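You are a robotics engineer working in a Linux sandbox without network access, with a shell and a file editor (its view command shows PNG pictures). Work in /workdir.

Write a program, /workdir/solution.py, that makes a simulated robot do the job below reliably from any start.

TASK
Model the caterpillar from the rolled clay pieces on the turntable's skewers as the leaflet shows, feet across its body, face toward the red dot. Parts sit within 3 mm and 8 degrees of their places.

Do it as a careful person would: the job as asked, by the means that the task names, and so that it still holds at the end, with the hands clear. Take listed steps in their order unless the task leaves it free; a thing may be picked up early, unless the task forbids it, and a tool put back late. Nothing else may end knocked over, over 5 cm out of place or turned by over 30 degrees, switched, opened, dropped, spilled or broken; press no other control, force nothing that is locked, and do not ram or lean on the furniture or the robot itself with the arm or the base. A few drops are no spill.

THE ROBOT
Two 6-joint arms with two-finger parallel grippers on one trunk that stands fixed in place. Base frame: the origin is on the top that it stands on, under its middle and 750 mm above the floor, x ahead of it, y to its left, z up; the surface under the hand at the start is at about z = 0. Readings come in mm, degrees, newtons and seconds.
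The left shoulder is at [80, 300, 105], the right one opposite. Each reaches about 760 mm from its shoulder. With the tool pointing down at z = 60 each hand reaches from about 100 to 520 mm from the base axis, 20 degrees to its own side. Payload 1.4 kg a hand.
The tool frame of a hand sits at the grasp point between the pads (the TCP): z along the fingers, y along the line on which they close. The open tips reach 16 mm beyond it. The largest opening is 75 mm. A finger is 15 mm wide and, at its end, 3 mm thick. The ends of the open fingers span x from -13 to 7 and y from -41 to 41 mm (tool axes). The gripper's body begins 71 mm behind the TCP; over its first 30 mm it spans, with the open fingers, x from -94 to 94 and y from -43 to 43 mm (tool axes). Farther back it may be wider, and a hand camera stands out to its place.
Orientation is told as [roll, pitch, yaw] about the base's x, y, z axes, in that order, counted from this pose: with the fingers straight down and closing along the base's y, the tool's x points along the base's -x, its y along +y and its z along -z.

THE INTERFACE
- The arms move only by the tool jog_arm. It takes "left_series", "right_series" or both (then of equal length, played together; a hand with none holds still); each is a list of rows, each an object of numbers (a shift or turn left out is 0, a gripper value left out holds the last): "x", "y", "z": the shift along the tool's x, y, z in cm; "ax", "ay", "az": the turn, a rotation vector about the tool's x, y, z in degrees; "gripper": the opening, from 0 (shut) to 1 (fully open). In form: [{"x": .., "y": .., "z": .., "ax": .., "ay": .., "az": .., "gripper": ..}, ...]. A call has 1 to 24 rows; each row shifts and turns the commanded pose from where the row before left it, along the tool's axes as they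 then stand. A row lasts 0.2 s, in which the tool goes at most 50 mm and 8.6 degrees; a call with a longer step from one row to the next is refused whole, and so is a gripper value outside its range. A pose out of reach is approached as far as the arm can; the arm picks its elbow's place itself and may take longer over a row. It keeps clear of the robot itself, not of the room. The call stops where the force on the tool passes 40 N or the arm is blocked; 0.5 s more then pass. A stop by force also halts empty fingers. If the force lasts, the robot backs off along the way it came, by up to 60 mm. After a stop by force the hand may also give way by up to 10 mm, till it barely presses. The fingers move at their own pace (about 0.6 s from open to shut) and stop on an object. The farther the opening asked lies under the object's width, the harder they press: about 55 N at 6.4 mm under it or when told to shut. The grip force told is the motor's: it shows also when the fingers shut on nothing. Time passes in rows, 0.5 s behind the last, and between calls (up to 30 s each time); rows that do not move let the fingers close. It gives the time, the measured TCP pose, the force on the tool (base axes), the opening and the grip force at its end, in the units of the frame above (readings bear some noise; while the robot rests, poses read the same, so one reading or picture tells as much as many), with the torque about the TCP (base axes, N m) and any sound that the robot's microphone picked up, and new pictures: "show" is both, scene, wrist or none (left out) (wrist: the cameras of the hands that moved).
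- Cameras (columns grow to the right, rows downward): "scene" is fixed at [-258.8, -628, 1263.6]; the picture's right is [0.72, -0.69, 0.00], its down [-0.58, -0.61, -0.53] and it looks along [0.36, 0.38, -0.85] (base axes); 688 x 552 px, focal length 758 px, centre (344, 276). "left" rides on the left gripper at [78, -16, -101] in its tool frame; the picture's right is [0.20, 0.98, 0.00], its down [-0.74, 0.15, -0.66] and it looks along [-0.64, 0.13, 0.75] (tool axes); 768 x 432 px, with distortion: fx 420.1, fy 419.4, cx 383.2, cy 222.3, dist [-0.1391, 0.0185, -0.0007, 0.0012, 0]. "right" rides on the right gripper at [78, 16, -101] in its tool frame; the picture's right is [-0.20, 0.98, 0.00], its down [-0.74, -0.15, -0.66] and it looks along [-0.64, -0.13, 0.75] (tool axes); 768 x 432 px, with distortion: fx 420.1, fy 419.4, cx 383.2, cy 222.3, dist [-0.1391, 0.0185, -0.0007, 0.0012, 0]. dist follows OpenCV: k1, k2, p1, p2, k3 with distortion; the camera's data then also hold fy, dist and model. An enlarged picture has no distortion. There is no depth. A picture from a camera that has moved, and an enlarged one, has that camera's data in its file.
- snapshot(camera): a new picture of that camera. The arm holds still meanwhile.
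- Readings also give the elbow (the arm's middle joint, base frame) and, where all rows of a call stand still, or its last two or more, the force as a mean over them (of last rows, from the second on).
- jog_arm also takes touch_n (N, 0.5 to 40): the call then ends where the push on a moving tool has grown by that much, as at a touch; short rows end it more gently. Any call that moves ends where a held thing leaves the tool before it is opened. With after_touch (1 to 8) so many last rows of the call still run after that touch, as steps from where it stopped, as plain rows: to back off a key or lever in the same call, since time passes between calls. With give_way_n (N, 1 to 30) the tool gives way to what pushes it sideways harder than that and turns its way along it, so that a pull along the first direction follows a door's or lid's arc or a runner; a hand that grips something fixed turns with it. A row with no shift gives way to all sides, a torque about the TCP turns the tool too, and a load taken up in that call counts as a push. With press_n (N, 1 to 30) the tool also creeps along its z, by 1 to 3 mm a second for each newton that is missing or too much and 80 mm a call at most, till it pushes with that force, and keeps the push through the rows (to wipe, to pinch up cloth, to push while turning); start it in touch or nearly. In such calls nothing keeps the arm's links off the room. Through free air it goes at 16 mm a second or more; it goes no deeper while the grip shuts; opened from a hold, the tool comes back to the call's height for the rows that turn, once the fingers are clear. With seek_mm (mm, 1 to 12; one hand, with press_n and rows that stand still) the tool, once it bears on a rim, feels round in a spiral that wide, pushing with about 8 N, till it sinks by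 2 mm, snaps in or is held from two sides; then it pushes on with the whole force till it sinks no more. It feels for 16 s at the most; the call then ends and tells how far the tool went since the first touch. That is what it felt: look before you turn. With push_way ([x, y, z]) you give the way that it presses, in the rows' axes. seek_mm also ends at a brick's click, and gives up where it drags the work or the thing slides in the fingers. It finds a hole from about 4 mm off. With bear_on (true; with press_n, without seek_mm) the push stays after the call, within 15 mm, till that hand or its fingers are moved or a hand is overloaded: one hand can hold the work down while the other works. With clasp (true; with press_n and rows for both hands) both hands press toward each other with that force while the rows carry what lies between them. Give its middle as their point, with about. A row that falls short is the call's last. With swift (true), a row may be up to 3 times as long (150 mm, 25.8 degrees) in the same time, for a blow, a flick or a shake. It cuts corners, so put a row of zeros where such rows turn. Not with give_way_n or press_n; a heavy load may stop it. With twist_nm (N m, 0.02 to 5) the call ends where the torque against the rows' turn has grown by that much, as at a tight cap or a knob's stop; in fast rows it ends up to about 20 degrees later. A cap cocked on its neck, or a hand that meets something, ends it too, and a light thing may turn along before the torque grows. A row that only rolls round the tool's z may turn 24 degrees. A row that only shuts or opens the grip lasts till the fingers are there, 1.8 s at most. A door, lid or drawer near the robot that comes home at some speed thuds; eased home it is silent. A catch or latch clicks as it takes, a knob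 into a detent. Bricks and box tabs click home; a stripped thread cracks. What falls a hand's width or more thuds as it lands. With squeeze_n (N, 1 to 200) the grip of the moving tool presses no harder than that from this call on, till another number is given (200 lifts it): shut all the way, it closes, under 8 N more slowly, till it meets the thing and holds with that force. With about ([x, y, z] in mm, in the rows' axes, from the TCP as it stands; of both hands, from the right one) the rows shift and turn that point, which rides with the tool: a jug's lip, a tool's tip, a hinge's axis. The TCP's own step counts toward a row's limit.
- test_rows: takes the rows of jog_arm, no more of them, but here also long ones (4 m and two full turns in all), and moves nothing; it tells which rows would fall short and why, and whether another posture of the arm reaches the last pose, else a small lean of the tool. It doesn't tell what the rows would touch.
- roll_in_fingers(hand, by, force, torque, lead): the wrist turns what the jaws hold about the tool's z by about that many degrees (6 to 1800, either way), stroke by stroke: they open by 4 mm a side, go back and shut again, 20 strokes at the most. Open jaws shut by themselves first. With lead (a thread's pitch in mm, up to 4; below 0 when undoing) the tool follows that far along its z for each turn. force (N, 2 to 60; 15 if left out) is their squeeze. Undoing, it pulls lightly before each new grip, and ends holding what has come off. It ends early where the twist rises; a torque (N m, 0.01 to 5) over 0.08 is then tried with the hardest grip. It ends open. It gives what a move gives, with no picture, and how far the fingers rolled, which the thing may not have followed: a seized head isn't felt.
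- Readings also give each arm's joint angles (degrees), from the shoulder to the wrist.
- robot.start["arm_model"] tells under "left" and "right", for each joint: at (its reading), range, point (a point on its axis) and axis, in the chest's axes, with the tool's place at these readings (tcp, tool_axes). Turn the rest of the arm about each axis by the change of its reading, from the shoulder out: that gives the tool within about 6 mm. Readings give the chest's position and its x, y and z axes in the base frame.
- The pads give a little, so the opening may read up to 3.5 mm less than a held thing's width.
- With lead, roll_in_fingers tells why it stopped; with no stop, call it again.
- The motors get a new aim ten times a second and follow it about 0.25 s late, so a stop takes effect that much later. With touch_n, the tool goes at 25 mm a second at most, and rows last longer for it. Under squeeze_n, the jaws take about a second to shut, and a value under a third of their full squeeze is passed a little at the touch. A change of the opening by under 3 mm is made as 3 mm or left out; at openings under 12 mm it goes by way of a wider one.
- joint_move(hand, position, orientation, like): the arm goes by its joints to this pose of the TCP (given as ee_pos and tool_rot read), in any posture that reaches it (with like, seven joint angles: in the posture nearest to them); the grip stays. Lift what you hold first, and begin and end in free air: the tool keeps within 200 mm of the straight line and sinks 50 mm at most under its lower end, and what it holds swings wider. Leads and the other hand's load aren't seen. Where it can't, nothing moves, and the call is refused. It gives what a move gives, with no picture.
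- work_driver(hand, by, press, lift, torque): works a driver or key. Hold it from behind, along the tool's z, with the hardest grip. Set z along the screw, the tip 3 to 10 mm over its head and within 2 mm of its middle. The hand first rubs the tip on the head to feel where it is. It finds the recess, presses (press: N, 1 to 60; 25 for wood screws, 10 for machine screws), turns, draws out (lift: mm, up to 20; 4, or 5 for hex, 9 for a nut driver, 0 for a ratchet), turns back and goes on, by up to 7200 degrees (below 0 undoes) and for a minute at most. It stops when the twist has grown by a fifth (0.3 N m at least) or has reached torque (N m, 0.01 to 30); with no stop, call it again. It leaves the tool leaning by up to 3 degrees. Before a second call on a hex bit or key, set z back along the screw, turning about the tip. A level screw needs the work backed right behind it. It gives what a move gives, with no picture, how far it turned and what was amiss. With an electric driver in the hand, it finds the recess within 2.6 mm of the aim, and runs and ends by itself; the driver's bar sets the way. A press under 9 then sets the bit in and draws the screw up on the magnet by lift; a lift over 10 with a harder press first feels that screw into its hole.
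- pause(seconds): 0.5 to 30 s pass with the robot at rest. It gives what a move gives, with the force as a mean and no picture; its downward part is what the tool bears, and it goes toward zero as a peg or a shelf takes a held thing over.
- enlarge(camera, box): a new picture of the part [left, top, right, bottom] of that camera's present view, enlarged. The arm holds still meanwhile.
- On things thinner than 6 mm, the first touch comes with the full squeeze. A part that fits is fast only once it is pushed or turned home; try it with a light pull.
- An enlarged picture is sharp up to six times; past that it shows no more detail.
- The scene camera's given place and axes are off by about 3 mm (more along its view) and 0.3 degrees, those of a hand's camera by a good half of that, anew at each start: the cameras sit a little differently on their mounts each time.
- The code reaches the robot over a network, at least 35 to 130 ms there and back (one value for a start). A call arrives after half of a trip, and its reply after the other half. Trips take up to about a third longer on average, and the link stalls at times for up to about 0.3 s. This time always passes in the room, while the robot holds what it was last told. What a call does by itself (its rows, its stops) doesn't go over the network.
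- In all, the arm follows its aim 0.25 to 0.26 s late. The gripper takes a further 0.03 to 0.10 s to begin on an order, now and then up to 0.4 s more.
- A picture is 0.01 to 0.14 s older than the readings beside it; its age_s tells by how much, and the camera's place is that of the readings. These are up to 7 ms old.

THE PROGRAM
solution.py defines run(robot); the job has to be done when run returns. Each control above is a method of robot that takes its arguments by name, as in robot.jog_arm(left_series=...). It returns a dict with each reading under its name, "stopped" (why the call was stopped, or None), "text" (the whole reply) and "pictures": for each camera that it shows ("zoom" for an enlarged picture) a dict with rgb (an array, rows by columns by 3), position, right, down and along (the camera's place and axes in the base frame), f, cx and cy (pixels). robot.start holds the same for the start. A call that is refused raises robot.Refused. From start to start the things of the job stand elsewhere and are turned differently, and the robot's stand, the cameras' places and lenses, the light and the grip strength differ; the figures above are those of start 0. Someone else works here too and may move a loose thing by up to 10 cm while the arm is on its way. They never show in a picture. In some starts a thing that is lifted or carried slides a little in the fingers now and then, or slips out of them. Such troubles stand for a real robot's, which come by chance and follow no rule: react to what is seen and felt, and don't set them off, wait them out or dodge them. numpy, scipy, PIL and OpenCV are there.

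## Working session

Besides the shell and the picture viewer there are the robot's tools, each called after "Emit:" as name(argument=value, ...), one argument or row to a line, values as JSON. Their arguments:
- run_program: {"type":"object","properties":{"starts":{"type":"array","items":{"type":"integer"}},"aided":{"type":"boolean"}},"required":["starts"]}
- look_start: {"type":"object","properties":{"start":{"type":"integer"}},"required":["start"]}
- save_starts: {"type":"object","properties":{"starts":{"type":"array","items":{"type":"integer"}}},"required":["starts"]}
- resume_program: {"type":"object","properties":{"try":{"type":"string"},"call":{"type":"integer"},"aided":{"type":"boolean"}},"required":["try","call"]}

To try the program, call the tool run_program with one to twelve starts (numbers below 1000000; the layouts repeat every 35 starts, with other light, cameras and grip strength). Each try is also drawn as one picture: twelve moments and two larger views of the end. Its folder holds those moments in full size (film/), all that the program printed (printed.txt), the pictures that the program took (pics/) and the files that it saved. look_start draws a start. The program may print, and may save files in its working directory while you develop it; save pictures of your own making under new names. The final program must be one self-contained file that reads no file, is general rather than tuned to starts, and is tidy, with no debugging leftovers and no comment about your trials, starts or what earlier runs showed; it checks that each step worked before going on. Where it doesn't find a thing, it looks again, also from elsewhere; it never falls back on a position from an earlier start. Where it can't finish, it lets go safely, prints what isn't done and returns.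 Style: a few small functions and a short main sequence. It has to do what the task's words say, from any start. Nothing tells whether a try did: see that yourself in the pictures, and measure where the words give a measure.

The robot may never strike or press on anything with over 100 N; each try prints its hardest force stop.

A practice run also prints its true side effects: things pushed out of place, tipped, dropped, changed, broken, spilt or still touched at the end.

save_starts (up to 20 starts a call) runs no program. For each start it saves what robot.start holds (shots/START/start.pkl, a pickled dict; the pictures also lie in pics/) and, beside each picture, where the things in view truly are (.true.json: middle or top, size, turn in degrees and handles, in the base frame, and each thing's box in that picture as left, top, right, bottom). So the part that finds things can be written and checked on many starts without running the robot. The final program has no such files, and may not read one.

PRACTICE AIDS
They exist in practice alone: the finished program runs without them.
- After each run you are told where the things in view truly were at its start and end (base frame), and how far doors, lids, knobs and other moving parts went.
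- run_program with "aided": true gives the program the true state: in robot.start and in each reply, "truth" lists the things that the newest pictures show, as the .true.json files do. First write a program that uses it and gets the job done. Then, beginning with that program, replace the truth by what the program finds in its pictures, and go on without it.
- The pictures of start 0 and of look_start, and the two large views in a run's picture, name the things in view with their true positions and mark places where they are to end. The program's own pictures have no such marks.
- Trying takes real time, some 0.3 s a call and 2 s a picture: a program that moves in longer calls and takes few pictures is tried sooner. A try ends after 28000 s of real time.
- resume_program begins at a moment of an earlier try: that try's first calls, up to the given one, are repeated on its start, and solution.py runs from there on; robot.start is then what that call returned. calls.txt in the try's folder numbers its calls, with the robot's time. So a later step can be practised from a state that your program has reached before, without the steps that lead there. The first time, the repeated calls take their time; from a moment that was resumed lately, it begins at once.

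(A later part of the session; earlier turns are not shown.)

View /workdir/viz/m.png

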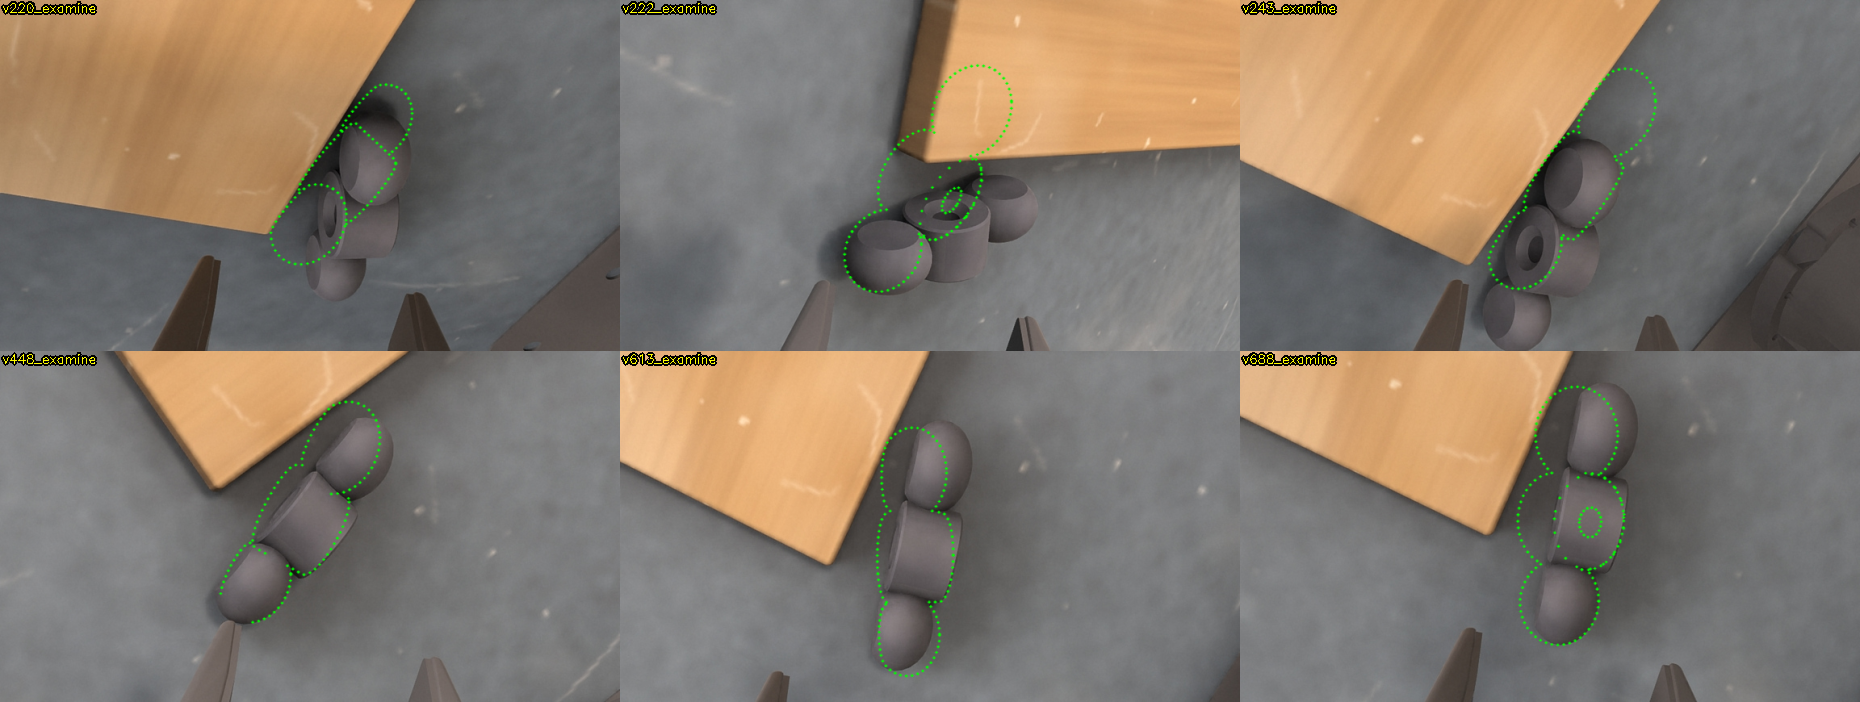

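```bash
cd /workdir && wc -l src/*.py && cat mk.sh && cat src/a_geo.py src/b_vision.py
```

```text
  123 src/a_geo.py
  168 src/b_vision.py
  155 src/c_models.py
  178 src/d_arm.py
  179 src/e_room.py
   88 src/f_find.py
  187 src/g_survey.py
  190 src/h_plan.py
  378 src/i_task.py
  106 src/y_dev.py
 1752 total
#!/bin/sh
cd /workdir
if [ "$1" = final ]; then cat src/[a-w]_*.py > solution.py; else cat src/[a-w]_*.py src/y_dev.py > solution.py; fi
python3 -c "import ast;ast.parse(open('solution.py').read())"; wc -l solution.py
"""Model the clay caterpillar on the turntable's skewers.

The hand cameras do all the seeing: models of the things are fitted to the edges in their pictures. Views of the
turntable first teach each arm how its readings are off. Then each part in the leaflet's order is found, taken (and
regripped if it lies the wrong way), threaded on and inspected. The steps are at the end of this file.
"""
from contextlib import suppress
from copy import copy

import cv2
import numpy as np
from scipy.spatial import ConvexHull
from scipy.spatial.transform import Rotation

# ---------------------------------------------------------------- geometry
# Lengths are mm and angles degrees; a pose is a 4 x 4 matrix, or a stack of them.

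X, Y, Z = np.eye(3)
DICE = np.random.default_rng(0)


def norm(v):
    return np.linalg.norm(v, axis=-1)


def unit(v):
    return v / (norm(v)[..., None] + 1e-12)


def pose(place=(0, 0, 0), axes=np.eye(3)):
    T = np.zeros(np.broadcast_shapes(np.shape(place)[:-1], np.shape(axes)[:-2]) + (4, 4))
    T[..., :3, :3], T[..., :3, 3], T[..., 3, 3] = axes, place, 1
    return T


def twist(v):
    """The pose for a shift and a rotation vector, six numbers."""
    v = np.asarray(v, float)
    axes = Rotation.from_rotvec(np.radians(v[..., 3:]).reshape(-1, 3)).as_matrix()
    return pose(v[..., :3], axes.reshape(v.shape[:-1] + (3, 3)))


def untwist(T):
    turns = Rotation.from_matrix(T[..., :3, :3].reshape(-1, 3, 3)).as_rotvec(degrees=True)
    return np.concatenate([T[..., :3, 3], turns.reshape(T.shape[:-2] + (3,))], -1)


def turn(axis, by):
    return twist(np.multiply.outer(by, np.r_[0, 0, 0, axis]))


def inv(T):
    axes = T[..., :3, :3].swapaxes(-1, -2)
    return pose(-(axes @ T[..., :3, 3:])[..., 0], axes)


def apply(T, points):
    points = np.asarray(points, float)
    moved = np.atleast_2d(points) @ T[..., :3, :3].swapaxes(-1, -2) + T[..., None, :3, 3]
    return moved[..., 0, :] if points.ndim == 1 else moved


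def grid(*ranges):
    return np.stack(np.meshgrid(*ranges, indexing='ij'), -1).reshape(-1, len(ranges))


def angle(a, b):
    return np.degrees(np.arccos(np.clip((unit(a) * unit(b)).sum(-1), -1, 1)))


def gap(A, B):
    """Distance and angle between two poses."""
    v = untwist(inv(A) @ B)
    return norm(v[..., :3]), norm(v[..., 3:])


# ---------------------------------------------------------------- kinematics

DOWN = turn(Y, 180)
TOOL = DOWN @ pose([44, 0, 166.4])
BASES = {'left': pose([60, 300, 105]), 'right': pose([60, -300, 105])}
LINKS = [((0, 0, 0), Z, 0), ((20, 0, 0), Y, 0), ((0, 0, 264), Y, 90),
         ((245, 0, 60), Y, 90), ((0, 0, -74), X, 0), ((0, 0, 0), Z, 0)]
LOWEST = np.array([-148, -88, 23, -88, -88, -118])  # the elbow is kept short of the full stretch
HIGHEST = np.array([148, 118, 175, 88, 88, 118])


def link_poses(base, q):
    poses = []
    for i, (offset, axis, zero) in enumerate(LINKS):
        base = base @ pose(offset) @ turn(axis, q[..., i] - zero)
        poses.append(base)
    return poses


def forward(base, q):
    return link_poses(base, q)[-1] @ TOOL


def backward(base, T):
    """The joint angles for tool poses; out of reach, the elbow lies beyond its limit."""
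    wrist = inv(base) @ T @ inv(TOOL)
    x, y, z = np.moveaxis(wrist[..., :3, 3], -1, 0)
    yaw = np.degrees(np.arctan2(y, x))
    wrist = turn(Z, -yaw) @ wrist
    side = -np.degrees(np.arcsin(np.clip(wrist[..., 1, 2], -1, 1)))
    pitch = np.arctan2(wrist[..., 0, 2], wrist[..., 2, 2])
    out, up = np.hypot(x, y) - 20 + 74 * np.sin(pitch), z + 74 * np.cos(pitch)
    bend = np.arccos(np.clip((out ** 2 + up ** 2 - 264 ** 2 - 252.24 ** 2) / (2 * 264 * 252.24), -1, 1))
    shoulder = np.degrees(np.arctan2(out, up) - np.arctan2(252.24 * np.sin(bend), 264 + 252.24 * np.cos(bend)))
    elbow = np.degrees(bend) + 13.76
    wrist = turn(X, -side) @ turn(Y, -np.degrees(pitch)) @ wrist
    roll = np.degrees(np.arctan2(wrist[..., 1, 0], wrist[..., 0, 0]))
    return np.stack([yaw, shoulder, elbow, np.degrees(pitch) + 180 - shoulder - elbow, side, roll], -1)


def gravity_torques(q):
    links = link_poses(pose(), q)
    masses = [(1, 1.3, (0, 0, 132)), (2, 1.0, (122, 0, 30)), (4, 0.45, (0, 0, 0)), (5, 1.0, (0, 0, -50))]
    return np.stack([
        sum((np.cross(apply(links[k], at) - links[j][..., :3, 3], -9.81e-3 * kg * Z)
             * (links[j][..., :3, :3] @ LINKS[j][1])).sum(-1) for k, kg, at in masses if k >= j)
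        for j in range(6)], -1)


# ---------------------------------------------------------------- fitting models to pictures

def lathe(profile, at=(0, 0, 0), count=48):
    """The points of (radius, height) rings round the z axis."""
    a = np.arange(count) * 2 * np.pi / count
    return np.vstack([np.c_[r * np.cos(a), r * np.sin(a), np.full(count, z)] for r, z in profile]) + at


def oval(radius, half_height, floor=-np.inf):
    return [(radius * np.cos(a), max(floor, half_height * np.sin(a)))
            for a in np.linspace(-np.pi / 2, np.pi / 2, 33)]


BEARINGS = np.vstack([lathe([(np.cos(a), np.sin(a)) for a in np.radians([-60, -30, 0, 30, 60])], count=16), Z, -Z])


class Shape:
    """A convex solid, or a flat mark that shows only from the side it is facing."""

    def __init__(self, points, spacing=1.4, facing=None):
        self.points, self.spacing, self.facing = np.asarray(points, float), spacing, facing
        self.faces = BEARINGS
        if facing is None and len(points) <= 64:
            self.faces = unit(np.unique(ConvexHull(points).equations[:, :3].round(4), axis=0))
        self.extent = (self.points @ self.faces.T).max(0)

    def hides(self, eye, points, margin=0):
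        along = (points - eye) @ self.faces.T + 1e-9
        t = (self.extent + margin - self.faces @ eye) / along
        return np.where(along < 0, t, 0).max(1) < np.where(along > 0, t, 1).min(1).clip(max=1)

    def distance(self, points):
        """A lower bound of the distance from the solid."""
        away = norm(points - points.clip(self.points.min(0), self.points.max(0)))
        near = away < 70
        beyond = (points[near] @ self.faces.T - self.extent).max(-1)
        away[near] = np.where(beyond > 0, np.maximum(away[near], beyond), beyond)
        return away


def sample(image, pixels, how=cv2.INTER_LINEAR):
    count = pixels.size // 2
    rows = np.resize(np.float32(pixels), (count // 512 + 1, 512, 2))
    values = cv2.remap(image, rows, None, how, borderMode=cv2.BORDER_REPLICATE)
    return values.reshape(-1, *image.shape[2:])[:count].reshape(pixels.shape[:-1] + image.shape[2:])


class Picture:
    def __init__(self, shot, place, blockers=(), cast=0):
        self.rgb, self.pose, self.blockers = shot['rgb'], place, list(blockers)
        self.f, self.centre = shot['f'], np.array([shot['cx'], shot['cy']])
        blurred = cv2.GaussianBlur(np.float32(self.rgb) / 255, (0, 0), 0.8 if self.f < 600 else 1.2)
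        self.lab = cv2.cvtColor(blurred, cv2.COLOR_RGB2Lab)
        self.grain = 0.15 + np.median(norm(self.lab[2::4, ::4] - self.lab[:-2:4, ::4]))
        ratios = -np.diff(np.log(cv2.GaussianBlur(np.float32(self.rgb), (0, 0), 1.5) + 3))
        self.tints = np.float32(np.dstack([ratios, self.lab[..., 0] / 200]) - cast)  # log R/G, log G/B, lightness

    def behind(self, shapes, T):
        """The same picture, with what these solids cover taken as hidden."""
        other = copy(self)
        other.blockers = self.blockers + [(shapes, T)]
        return other

    def pixels(self, points):
        seen = apply(inv(self.pose), points)
        return seen[..., :2] / np.maximum(seen[..., 2:], 1) * self.f + self.centre

    def rays(self, pixels):
        flat = (pixels - self.centre) / self.f
        return unit(np.concatenate([flat, np.ones_like(flat[..., :1])], -1)) @ self.pose[:3, :3].T

    def shows(self, points):
        pixels = self.pixels(points)
        shown = ((pixels > 3) & (pixels < np.array(self.rgb.shape[1::-1]) - 4)).all(-1)
        for shapes, T in self.blockers:
            for shape in shapes:
                shown &= ~shape.hides(apply(inv(T), self.pose[:3, 3]), apply(inv(T), points), 1)
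        return shown

    def scale(self, point):
        return self.f / norm(point - self.pose[:3, 3])

    def contrast(self, pixels, normals, reach):
        """The change of colour along short lines through the pixels."""
        steps = np.arange(-reach - 1, reach + 1.1, 0.5)
        colours = sample(self.lab, pixels[:, None] + normals[:, None] * steps[:, None], cv2.INTER_CUBIC)
        return steps[2:-2], norm(colours[:, 4:] - colours[:, :-4])


def outline(picture, shapes, T):
    """Visible points on the model's contours, their outward normals in the picture and their shapes' numbers."""
    eye, rows = apply(inv(T), picture.pose[:3, 3]), [np.zeros((0, 6))]
    for i, shape in enumerate(shapes):
        if shape.facing is not None and unit(eye - shape.points.mean(0)) @ shape.facing < 0.3:
            continue
        pixels = picture.pixels(apply(T, shape.points))
        hull = cv2.convexHull(np.float32(pixels), returnPoints=False)[:, 0]
        hull = np.r_[hull, hull[0]]
        sides = np.diff(pixels[hull], axis=0)
        way = np.r_[0, np.cumsum(norm(sides) + 1e-9)]
        at = np.arange(0.01, way[-1], shape.spacing * min(picture.scale(apply(T, shape.points[0])), 50))
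        points = np.transpose([np.interp(at, way, c) for c in shape.points[hull].T])
        normals = unit(sides)[np.searchsorted(way, at) - 1][:, ::-1] * [1, -1]
        shown = picture.shows(apply(T, points))
        for other in shapes:
            if other is not shape and other.facing is None:
                shown &= ~other.hides(eye, points, 0 if shape.facing is None else -3.5)
        rows.append(np.c_[points, normals, np.full(len(at), i)][shown])
    rows = np.vstack(rows)
    return rows[:, :3], rows[:, 3:5], rows[:, 5].astype(int)


def nearest_edges(picture, pixels, normals, reach):
    steps, change = picture.contrast(pixels, normals, reach)
    before, middle, after = change[:, :-2], change[:, 1:-1], change[:, 2:]
    peaks = middle * ((middle >= before) & (middle > after))
    best = np.arange(len(pixels)), np.argmax(peaks / (peaks + 12) * np.exp(-(steps[1:-1] / reach) ** 2), 1)
    fine = 0.25 * (before - after)[best] / np.minimum((before + after - 2 * middle)[best], -1e-6)
    sharpness = (peaks[best] - np.percentile(change, 30, 1)).clip(min=0) / picture.grain
    return pixels + normals * (steps[1:-1][best[1]] + fine.clip(-0.5, 0.5))[:, None], sharpness


def slide(picture, shapes, poses, reach):
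    """Shift the model, from one pose or several, across the view by up to so many pixels to where it best meets edges."""
    shifts, options = grid(*[np.arange(-reach, reach + 1, max(1, reach / 45))] * 2), []
    for T in poses.reshape(-1, 4, 4):
        points, normals, _ = outline(picture, shapes, T)
        if len(points) >= 10:
            steps, change = picture.contrast(picture.pixels(apply(T, points)), normals, reach * 1.5)
            index = np.rint((shifts @ normals.T - steps[0]) * 2).astype(int).clip(0, len(steps) - 1)
            scores = (change / (change + 10))[np.arange(len(points)), index].mean(1)
            depth = apply(inv(picture.pose) @ T, points.mean(0))[2]
            options.append((scores.max(), pose(picture.pose[:3, :2] @ shifts[scores.argmax()] * depth / picture.f) @ T))
    return max(options, key=lambda option: option[0], default=(0, T))[1]


class Fit:
    """The pose at which a model's contours lie on the edges of some pictures, near a first guess."""

    def __init__(self, pictures, shapes, guess, spread, reaches=(12, 8, 5, 3, 3), start=None):
        self.pose, prior = guess if start is None else start, np.diag(1 / np.repeat(spread, 6 // len(spread)) ** 2.0)
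        self.certainty, self.hits, self.numbers = prior, np.zeros(0, bool), np.zeros(0, int)
        for reach in reaches:
            contours = [(picture, *outline(picture, shapes, self.pose)) for picture in pictures]
            matches = [(picture, points, normals, numbers,
                        *nearest_edges(picture, picture.pixels(apply(self.pose, points)), normals, reach))
                       for picture, points, normals, numbers in contours if len(points)]
            for scale in reach / np.arange(3, 7) if matches else ():
                slopes, misses, strength, self.numbers = map(np.concatenate, zip(*[self.misses(*m) for m in matches]))
                weights = strength / (strength + 4) / (1 + (misses / scale) ** 2) ** 2 / (2 * scale) ** 2
                self.certainty = slopes.T @ (slopes * weights[:, None]) + prior
                pull = slopes.T @ (weights * misses) - prior @ untwist(inv(guess) @ self.pose)
                self.pose = self.pose @ twist(np.linalg.solve(self.certainty, pull))
                self.hits = (abs(misses) < reach / 3) & (strength > 1.5)
        self.marks = sum(self.hits[self.numbers == i].sum() > max(9, 0.65 * np.sum(self.numbers == i))
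                         for i, shape in enumerate(shapes) if shape.facing is not None)
        self.score = self.hits.sum() - 0.45 * len(self.hits)
        self.quality = self.hits.sum() / max(len(self.hits), 25)

    def misses(self, picture, points, normals, numbers, edges, strength):
        relative = inv(picture.pose) @ self.pose
        seen = apply(relative, points)
        flat = seen[:, :2] / seen[:, 2:]
        slopes = np.c_[normals, -(normals * flat).sum(1)] * picture.f / seen[:, 2:] @ relative[:3, :3]
        return (np.c_[slopes, np.radians(np.cross(points, slopes))],
                ((edges - flat * picture.f - picture.centre) * normals).sum(1), strength, numbers)
```

```bash
cd /workdir && cat src/c_models.py src/d_arm.py
```

```text
# ---------------------------------------------------------------- the things
# Shapes serve for seeing them; beads, rows of (x, y, z, radius), for keeping clear of them.

def chain(start, end, radius, count):
    return np.c_[np.linspace(start, end, count), np.full(count, radius)]


def carry(T, beads):
    moved = apply(T, beads[:, :3])
    return np.concatenate([moved, np.broadcast_to(beads[:, 3:], moved.shape[:-1] + (1,))], -1)


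def ring(radius, at, facing, spacing=1):
    return Shape(lathe([(radius, 0)], at), spacing, facing)


FINGER = np.array([(16, -5, 3), (-12, -29, 7), (-33, -46, 14), (-62, -94, 22)])  # z, back edge's x, thickness
HAND_BEADS = np.vstack([chain((-44, 0, -100), (-44, 0, -200), 34, 4), chain((-10, 0, -122), (60, 0, -114), 16, 4),
                        chain((88, -17, -110), (88, 17, -110), 20, 2), chain((-85, -25, -100), (-85, 25, -100), 16, 3)])


def hand_shapes(width):
    sections = [grid([back, 7], [width / 2, width / 2 + thick], [z]) for z, back, thick in FINGER]
    fingers = [Shape(np.vstack(pair) * [1, side, 1]) for pair in zip(sections, sections[1:]) for side in (1, -1)]
    return fingers + [Shape(grid([-94, 9], np.array([-1, 1]) * max(56, width / 2 + 25), [-62, -95]))]


def hand_corners(width):
    z = np.array([16, 11, 5, -3, -12, -33, -62, -95])
    backs, thicks = (np.interp(-z, -FINGER[:, 0], FINGER[:, i]) for i in (1, 2))
    return np.vstack([grid([back, (back + 7) / 2, 7], np.outer([1, -1], [width / 2, width / 2 + thick]).ravel(), [h],
                           [(16 - h) / 20]) for h, back, thick in zip(z, backs, thicks)])


BOARD_TOP, TURNTABLE_TOP = 10, 46
WOOD = np.array([0.24, 0.39, 0.29])
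DOT = np.array([0, -91.9, 0.2])
SKEWERS = np.array([(-57.7, -3.7, 92), (-7.7, 6.3, 66.9), (37.1, 2.2, 60.6), (75, -7.9, 54.6)])
TURNTABLE = [Shape(lathe([(111.2, -0.4)], count=360), 4, Z), ring(7.9, DOT, Z, 2.2),
             *[Shape(lathe([(2.35, 0), (2.35, h - 3), (1, h)], (x, y, 0), 24), 1.6) for x, y, h in SKEWERS]]
TURNTABLE_SOLID = Shape(lathe([(115, 0), (115, -36)], count=16))
SKEWER_BEADS = np.vstack([chain((x, y, 2), (x, y, h - 2), 2.6, int(h / 5)) for x, y, h in SKEWERS])
HOLDERS = [(29, -275, 0), (29, -335, 0)]
HOLDER_BEADS = np.vstack([np.c_[lathe([(6.5, 19.5)], at, 8), np.full(8, 5.5)] for at in HOLDERS])
BOARD = [Shape(grid([-160, 160], [-400, 400], [BOARD_TOP]), 10, Z),
         *[ring(radius, np.add(at, 24 * Z), Z, 2) for at in HOLDERS for radius in (3, 11)]]
BOARD_SOLID = Shape(grid([-160, 160], [-400, 400], [0, BOARD_TOP]))
LEAFLET = [Shape([(0, -210, 0), (0, 210, 0), (145, 210, 265), (145, -210, 265)], 8, unit(np.array([-265, 0, 145])))]
LEAFLET_SOLID = Shape(np.vstack([grid([0, 193], [-210, 210], [0]), grid([138, 150], [-210, 210], [265])]))
WALL_SOLID = Shape(grid([205, 400], [-1500, 1500], [0, 1500]))
PLATE_GUARD = Shape(grid([-38, 38], [-105, 105], [-105, -60]))  # the robot keeps its hands out of this, under each arm
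MAST_SOLIDS = [Shape(lathe([(49, 0), (49, 40), (44, 75)], count=16)),
               Shape(np.vstack([lathe([(26, 60)], count=12), lathe([(26, 600)], (-180, 0, 0), 12)]))]


class Kind:
    """A sort of part. Its origin is where the fingers pinch it, and its z axis runs up the hole."""

    def __init__(self, name, tint, foot, shapes, beads, tip_room, period=15):
        self.name, self.tint, self.foot, self.shapes, self.period = name, np.array(tint), foot, shapes, period
        self.beads = np.array(beads, float)
        self.radius = (norm(self.beads[:, :3]) + self.beads[:, 3]).max()
        self.girth, self.tip_room = min(self.radius, 2.5 * self.beads[0, 3]), tip_room
        self.solids = [shape for shape in shapes if shape.facing is None]
        self.skin = np.vstack([shape.points[::3] for shape in self.solids])
        marks = [(shape.points.mean(0), shape) for shape in shapes if shape.facing is not None]
        self.circles = np.array([[*bead, 0, 0, 0] for bead in self.beads]
                                + [[*at, norm(shape.points - at).max(), *shape.facing] for at, shape in marks])

    def height(self, poses):
        """How far the part reaches below its origin."""
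        return -(poses[..., 2, :3] @ self.skin.T).min(-1)

    def difference(self, A, B):
        """The angle between two attitudes, but for spins that make no odds."""
        spin = angle(A[..., :3, 1], B[..., :3, 1]) + self.period / 2
        return np.maximum(angle(A[..., :3, 2], B[..., :3, 2]), abs(spin % self.period - self.period / 2))


def funnel(height):
    way = np.sign(height)
    return [ring(5.05, (0, 0, height), way * Z), ring(3, (0, 0, height - 2 * way), way * Z)]


def top_hole(radius, x=0):
    rim = lathe([(3, 0)], (x, 0, 0))
    rim[:, 2] = np.sqrt(radius ** 2 - norm(rim) ** 2)
    return Shape(rim, 0.8, unit(rim.mean(0)))


def eyeball(azimuth):
    T = turn(Z, azimuth) @ turn(X, 70.5)
    return Shape(apply(T, lathe(oval(4.45, 2.6, 0), (0, 0, 25.1), 24)), 1, unit(T[:3, 2] + Z / 7))


def ball(name, tint, radius, foot, marks, tip_room=8, period=15):
    shapes = [Shape(lathe(oval(radius, radius, -foot)), radius / 10), *funnel(-foot), *marks]
    return Kind(name, tint, foot, shapes, [(0, 0, 0, radius)], tip_room, period)


GREY = ball('grey ball', (0.09, 0.13, 0.37), 25, 23.1, [top_hole(25)])
RED = ball('red ball', (0.57, 0.3, 0.28), 23, 21.1, [top_hole(23)])
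CREAM = ball('cream ball', (0.05, 0.15, 0.45), 20, 17.2, [top_hole(20)])
BROWN = ball('brown ball', (0.34, 0.24, 0.22), 17, 14.4, [top_hole(17)])
BOBBLE = ball('bobble', (0.23, 0.87, 0.38), 10.5, 7.8, [], 3.5)
HEAD = ball('head', (-0.13, 0.51, 0.36), 26, 24, [top_hole(26, 12.5), top_hole(26, -12.5), eyeball(25), eyeball(-25)], 8, 360)
COLLAR = Kind('collar', (-0.49, -0.17, 0.31), 5.5,
              [Shape(lathe([(14.5 + r, z) for r, z in oval(5.5, 5.5)]), 2), *funnel(5.5), *funnel(-5.5)],
              np.c_[lathe([(14.5, 0)], count=12), np.full(12, 5.5)], 2.5)
FEET = Kind('feet', (0.02, -0.02, 0.2), 6.5,
            [Shape(lathe([(9.4, 6.5), (9.8, 6.1), (9.8, -6.1), (9.4, -6.5)])), ring(9.6, (0, 0, 6.5), Z, 3),
             ring(3, (0, 0, 6.5), Z), ring(9.6, (0, 0, -6.5), -Z, 3), *funnel(-6.5),
             *[Shape(lathe(oval(9.45, 7.45, -5.45), (0, y, -1.05))) for y in (17.45, -17.45)],
             *[ring(6.45, (0, y, -6.5), -Z, 2) for y in (17.45, -17.45)]],
            [(0, 17.5, -1, 9), (0, 0, 0, 9.8), (0, -17.5, -1, 9)], 3.5, 180)
FEELER = Kind('feeler', (0.75, 0.19, 0.27), 37.9,
              [Shape(lathe(oval(8.4, 8.4))), Shape(lathe([(2.45, -7), (2.45, -34.9), (1, -37.9)]), 0.8)],
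              np.vstack([[(0, 0, 0, 8.4)], chain((0, 0, -13), (0, 0, -35.3), 2.45, 6)]), 4.5)
KINDS = [FEET, GREY, RED, CREAM, BROWN, BOBBLE, COLLAR, HEAD, FEELER]


class Part:
    """A part, its pose (in the room if loose, in the tool if held) and how sure that is, up to 1."""

    def __init__(self, kind, place, score=1):
        self.kind, self.pose, self.score = kind, place, score

    def examined(self):
        return self.score == 1

    def beads(self):
        return carry(self.pose, self.kind.beads if self.examined() else np.array([[0, 0, 0, self.kind.girth]]))


class Seat(Part):
    """Where a part belongs on the turntable, and by how much it is then threaded on."""

    def __init__(self, kind, place, depth):
        super().__init__(kind, pose(place))
        self.depth = depth


def skewered(kind, skewer, bottom):
    x, y, tip = SKEWERS[skewer]
    return Seat(kind, (x, y, bottom + kind.foot), tip - bottom)


HEAD_SEAT = skewered(HEAD, 0, 71.8)
SEATS = [*[skewered(FEET, i, 0) for i in range(4)],
         *[skewered(kind, i, 13) for i, kind in enumerate([GREY, RED, CREAM, BROWN])],
         skewered(BOBBLE, 1, 56.7), skewered(BOBBLE, 2, 49.8), skewered(BOBBLE, 3, 43.9),
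         skewered(COLLAR, 0, 60.8), HEAD_SEAT,
         *[Seat(FEELER, apply(HEAD_SEAT.pose, (x, 0, 46.8)), 14.5) for x in (-12.5, 12.5)]]


# ---------------------------------------------------------------- the arms

class Trouble(Exception):
    """A step did not work out; looking again and another attempt may help."""


class OutOfReach(Trouble):
    """No posture was found for a step."""


class Crowded(Trouble):
    """There is no room for the fingers round a part."""


class Stopped(Trouble):
    """A move ended early."""


# How far the readings may be off: the arm's base, its joints' zeros, their sag per N m, the camera's mount.
DOUBTS = np.r_[30, 30, 1.5, 0.5, 0.7, 5, 0.6, 0.6, 2, 2, 2, 0.02, 0.1, 0.3, 0.6, 5, 1.7, 1.7, 1.7, 0.17, 0.17, 0.17]
PLAY = np.array([0.6, 0.6, 0.4, 0.1, 0.1, 0.15])
CLEAR_RAY = unit(np.array([0, -0.27, 1]))  # the part of a hand camera's view that lies clear of the fingers


def camera_pose(shot):
    return pose(shot['position'], np.transpose([shot['right'], shot['down'], shot['along']]))


def rows_through(poses):
    return [dict(zip(('x', 'y', 'z', 'ax', 'ay', 'az'), (row / [10, 10, 10, 1, 1, 1]).tolist()))
            for row in untwist(inv(poses[:-1]) @ poses[1:])]


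class Arm:
    """One arm, moved in true poses: it learns from the turntable's looks how its readings are off."""

    def __init__(self, robot, side):
        self.robot, self.side, self.reply = robot, side, robot.start
        self.lens = robot.start['pictures'][side]
        self.given_mount = inv(self.reading()) @ camera_pose(self.lens)
        self.load = None
        self.forget()

    def forget(self):
        self.errors, self.doubt, self.cast = np.zeros(len(DOUBTS)), np.diag(DOUBTS ** 2), 0

    def reading(self):
        axes = Rotation.from_euler('xyz', self.reply[self.side + '_tool_rot'], degrees=True).as_matrix()
        return pose(self.reply[self.side + '_ee_pos'], axes) @ DOWN

    def width(self):
        return self.reply[self.side + '_gripper_width']

    def force(self):
        return np.array(self.reply[self.side + '_wrist_force'])

    def holds(self):
        return self.width() > 8

    def base(self):
        return BASES[self.side] @ twist(self.errors[..., :6])

    def mount(self):
        return self.given_mount @ twist(self.errors[..., 16:])

    def joint_errors(self, q):
        return np.insert(self.errors[..., 6:11] + self.errors[..., 11:16] * gravity_torques(q)[1:], 0, 0, -1)

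    def joints(self):
        q = backward(BASES[self.side], self.reading())
        return q + self.joint_errors(q)

    def tool(self):
        return forward(self.base(), self.joints())

    def eye(self):
        return self.tool() @ self.mount()

    def limits(self, margin=0):
        zeros = np.r_[0, self.errors[6:11]]
        return LOWEST + zeros + margin, HIGHEST + zeros - margin

    def room(self, q):
        lowest, highest = self.limits()
        return np.minimum(q - lowest, highest - q).min(-1)

    def learn(self, fit, truth):
        """A Kalman step from a thing that was seen at fit.pose and stands at truth; False if that cannot be."""
        seen, start, count = inv(self.eye()) @ fit.pose, self.errors, len(DOUBTS)
        noise = np.linalg.inv(fit.certainty) + np.diag(PLAY ** 2)
        for _ in range(3):
            errors = self.errors
            self.errors = errors + np.vstack([np.zeros(count), np.eye(count) * 1e-3])
            misses = untwist(inv(truth) @ self.eye() @ seen)
            slopes = (misses[1:] - misses[0]).T / 1e-3
            miss = misses[0] + slopes @ (start - errors)
            spread = slopes @ self.doubt @ slopes.T + noise
            gain = self.doubt @ slopes.T @ np.linalg.inv(spread)
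            self.errors = start - gain @ miss
        if miss @ np.linalg.solve(spread, miss) > 8 ** 2:
            self.errors = start
            return False
        self.doubt = self.doubt - gain @ slopes @ self.doubt
        return True

    def jog(self, rows, **options):
        try:
            self.reply = self.robot.jog_arm(**{self.side + '_series': rows}, **options)
        except self.robot.Refused as refusal:
            raise Trouble(f'the {self.side} arm refused: {refusal}') from refusal
        if self.reply['stopped']:
            raise Stopped(f"the {self.side} arm stopped: {self.reply['stopped']}")

    def as_read(self, path):
        """The readings along true joint angles that begin at the present ones."""
        poses = forward(BASES[self.side], np.array([q - self.joint_errors(q - self.joint_errors(q)) for q in path]))
        poses[0] = self.reading()
        return poses

    def reaches(self, tools):
        """Whether the robot's own body leaves the way through these tool poses free."""
        first, *rest = backward(self.base(), np.array(tools))
        rows = rows_through(self.as_read([*np.linspace(self.joints(), first, 14), *rest]))
        with suppress(self.robot.Refused):
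            return 'short' not in self.robot.test_rows(**{self.side + '_series': rows})['text']

    def follow(self, path, step, **options):
        poses = self.as_read(path)
        steps = untwist(inv(poses[:-1]) @ poses[1:])
        time = np.r_[0, np.cumsum(np.maximum(norm(steps[:, :3]) / step, norm(steps[:, 3:]) / 7) + 1e-9)]
        index, share = np.divmod(np.interp(np.linspace(0, time[-1], int(time[-1]) + 2), time, range(len(poses))), 1)
        index = index.astype(int)
        poses = poses[index] @ twist(np.vstack([steps, np.zeros(6)])[index] * share[:, None])
        for first in range(0, len(poses) - 1, 24):
            leg = poses[first:first + 25]
            self.jog(rows_through(leg), **options)
            if gap(self.reading(), leg[-1])[0] > 25:
                raise OutOfReach(f'the {self.side} arm falls short')

    def straight(self, goal, within=np.inf, step=15, **options):
        """Go in a straight line, then take up what the soft joints leave of the way; if held up, stop pushing."""
        way = untwist(inv(self.tool()) @ goal)
        path = backward(self.base(), self.tool() @ twist(np.linspace(0, way, 2 + int(norm(way[:3]) / 10))))
        if self.room(path[-1]) < -2:
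            raise OutOfReach(f'the {self.side} arm cannot reach there')
        free, lead = self.force(), np.zeros(3)
        self.follow(path, step, **options)
        for _ in range(7):
            miss = apply(inv(self.tool()), goal[:3, 3])
            lead += miss
            if norm(miss) < within:
                return
            if min(norm(self.force()), norm(self.force() - free)) > 4.5 or norm(lead) > 20:
                return self.jog(rows_through(pose([lead / 2, 0 * lead])))
            self.jog(rows_through(pose([0 * miss, miss])), **options)

    def shift(self, by):
        self.jog(rows_through(pose(np.linspace(0, by @ self.tool()[:3, :3], 7))))

    def grip(self, width, squeeze=5):
        self.jog([{'gripper': float(np.clip(width / 75, 0, 1))}], squeeze_n=squeeze)

    def look(self, point=None, radius=40):
        """A picture of the whole view, or one enlarged to show so many mm round a point."""
        size = np.array(self.lens['rgb'].shape[1::-1])
        middle = half = size / 2
        if point is not None:
            seen = apply(inv(self.eye()), point)
            flat = seen[:2] / seen[2]
            middle = flat * np.polyval([*self.lens['dist'][1::-1], 1], flat @ flat) * self.lens['f']
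            half = half * np.clip(radius * self.lens['f'] / seen[2] / half[1], 1 / 6, 1)
            middle = np.clip(middle + [self.lens['cx'], self.lens['cy']], half, size - half)
        box = np.r_[middle - half, middle + half].round().astype(int).tolist()
        shot = self.robot.enlarge(camera=self.side, box=box)['pictures']['zoom']
        picture = Picture(shot, self.eye(), [(hand_shapes(self.width()), self.tool())], self.cast)
        return picture.behind(self.load.kind.solids, self.tool() @ self.load.pose) if self.load and point is None else picture
```

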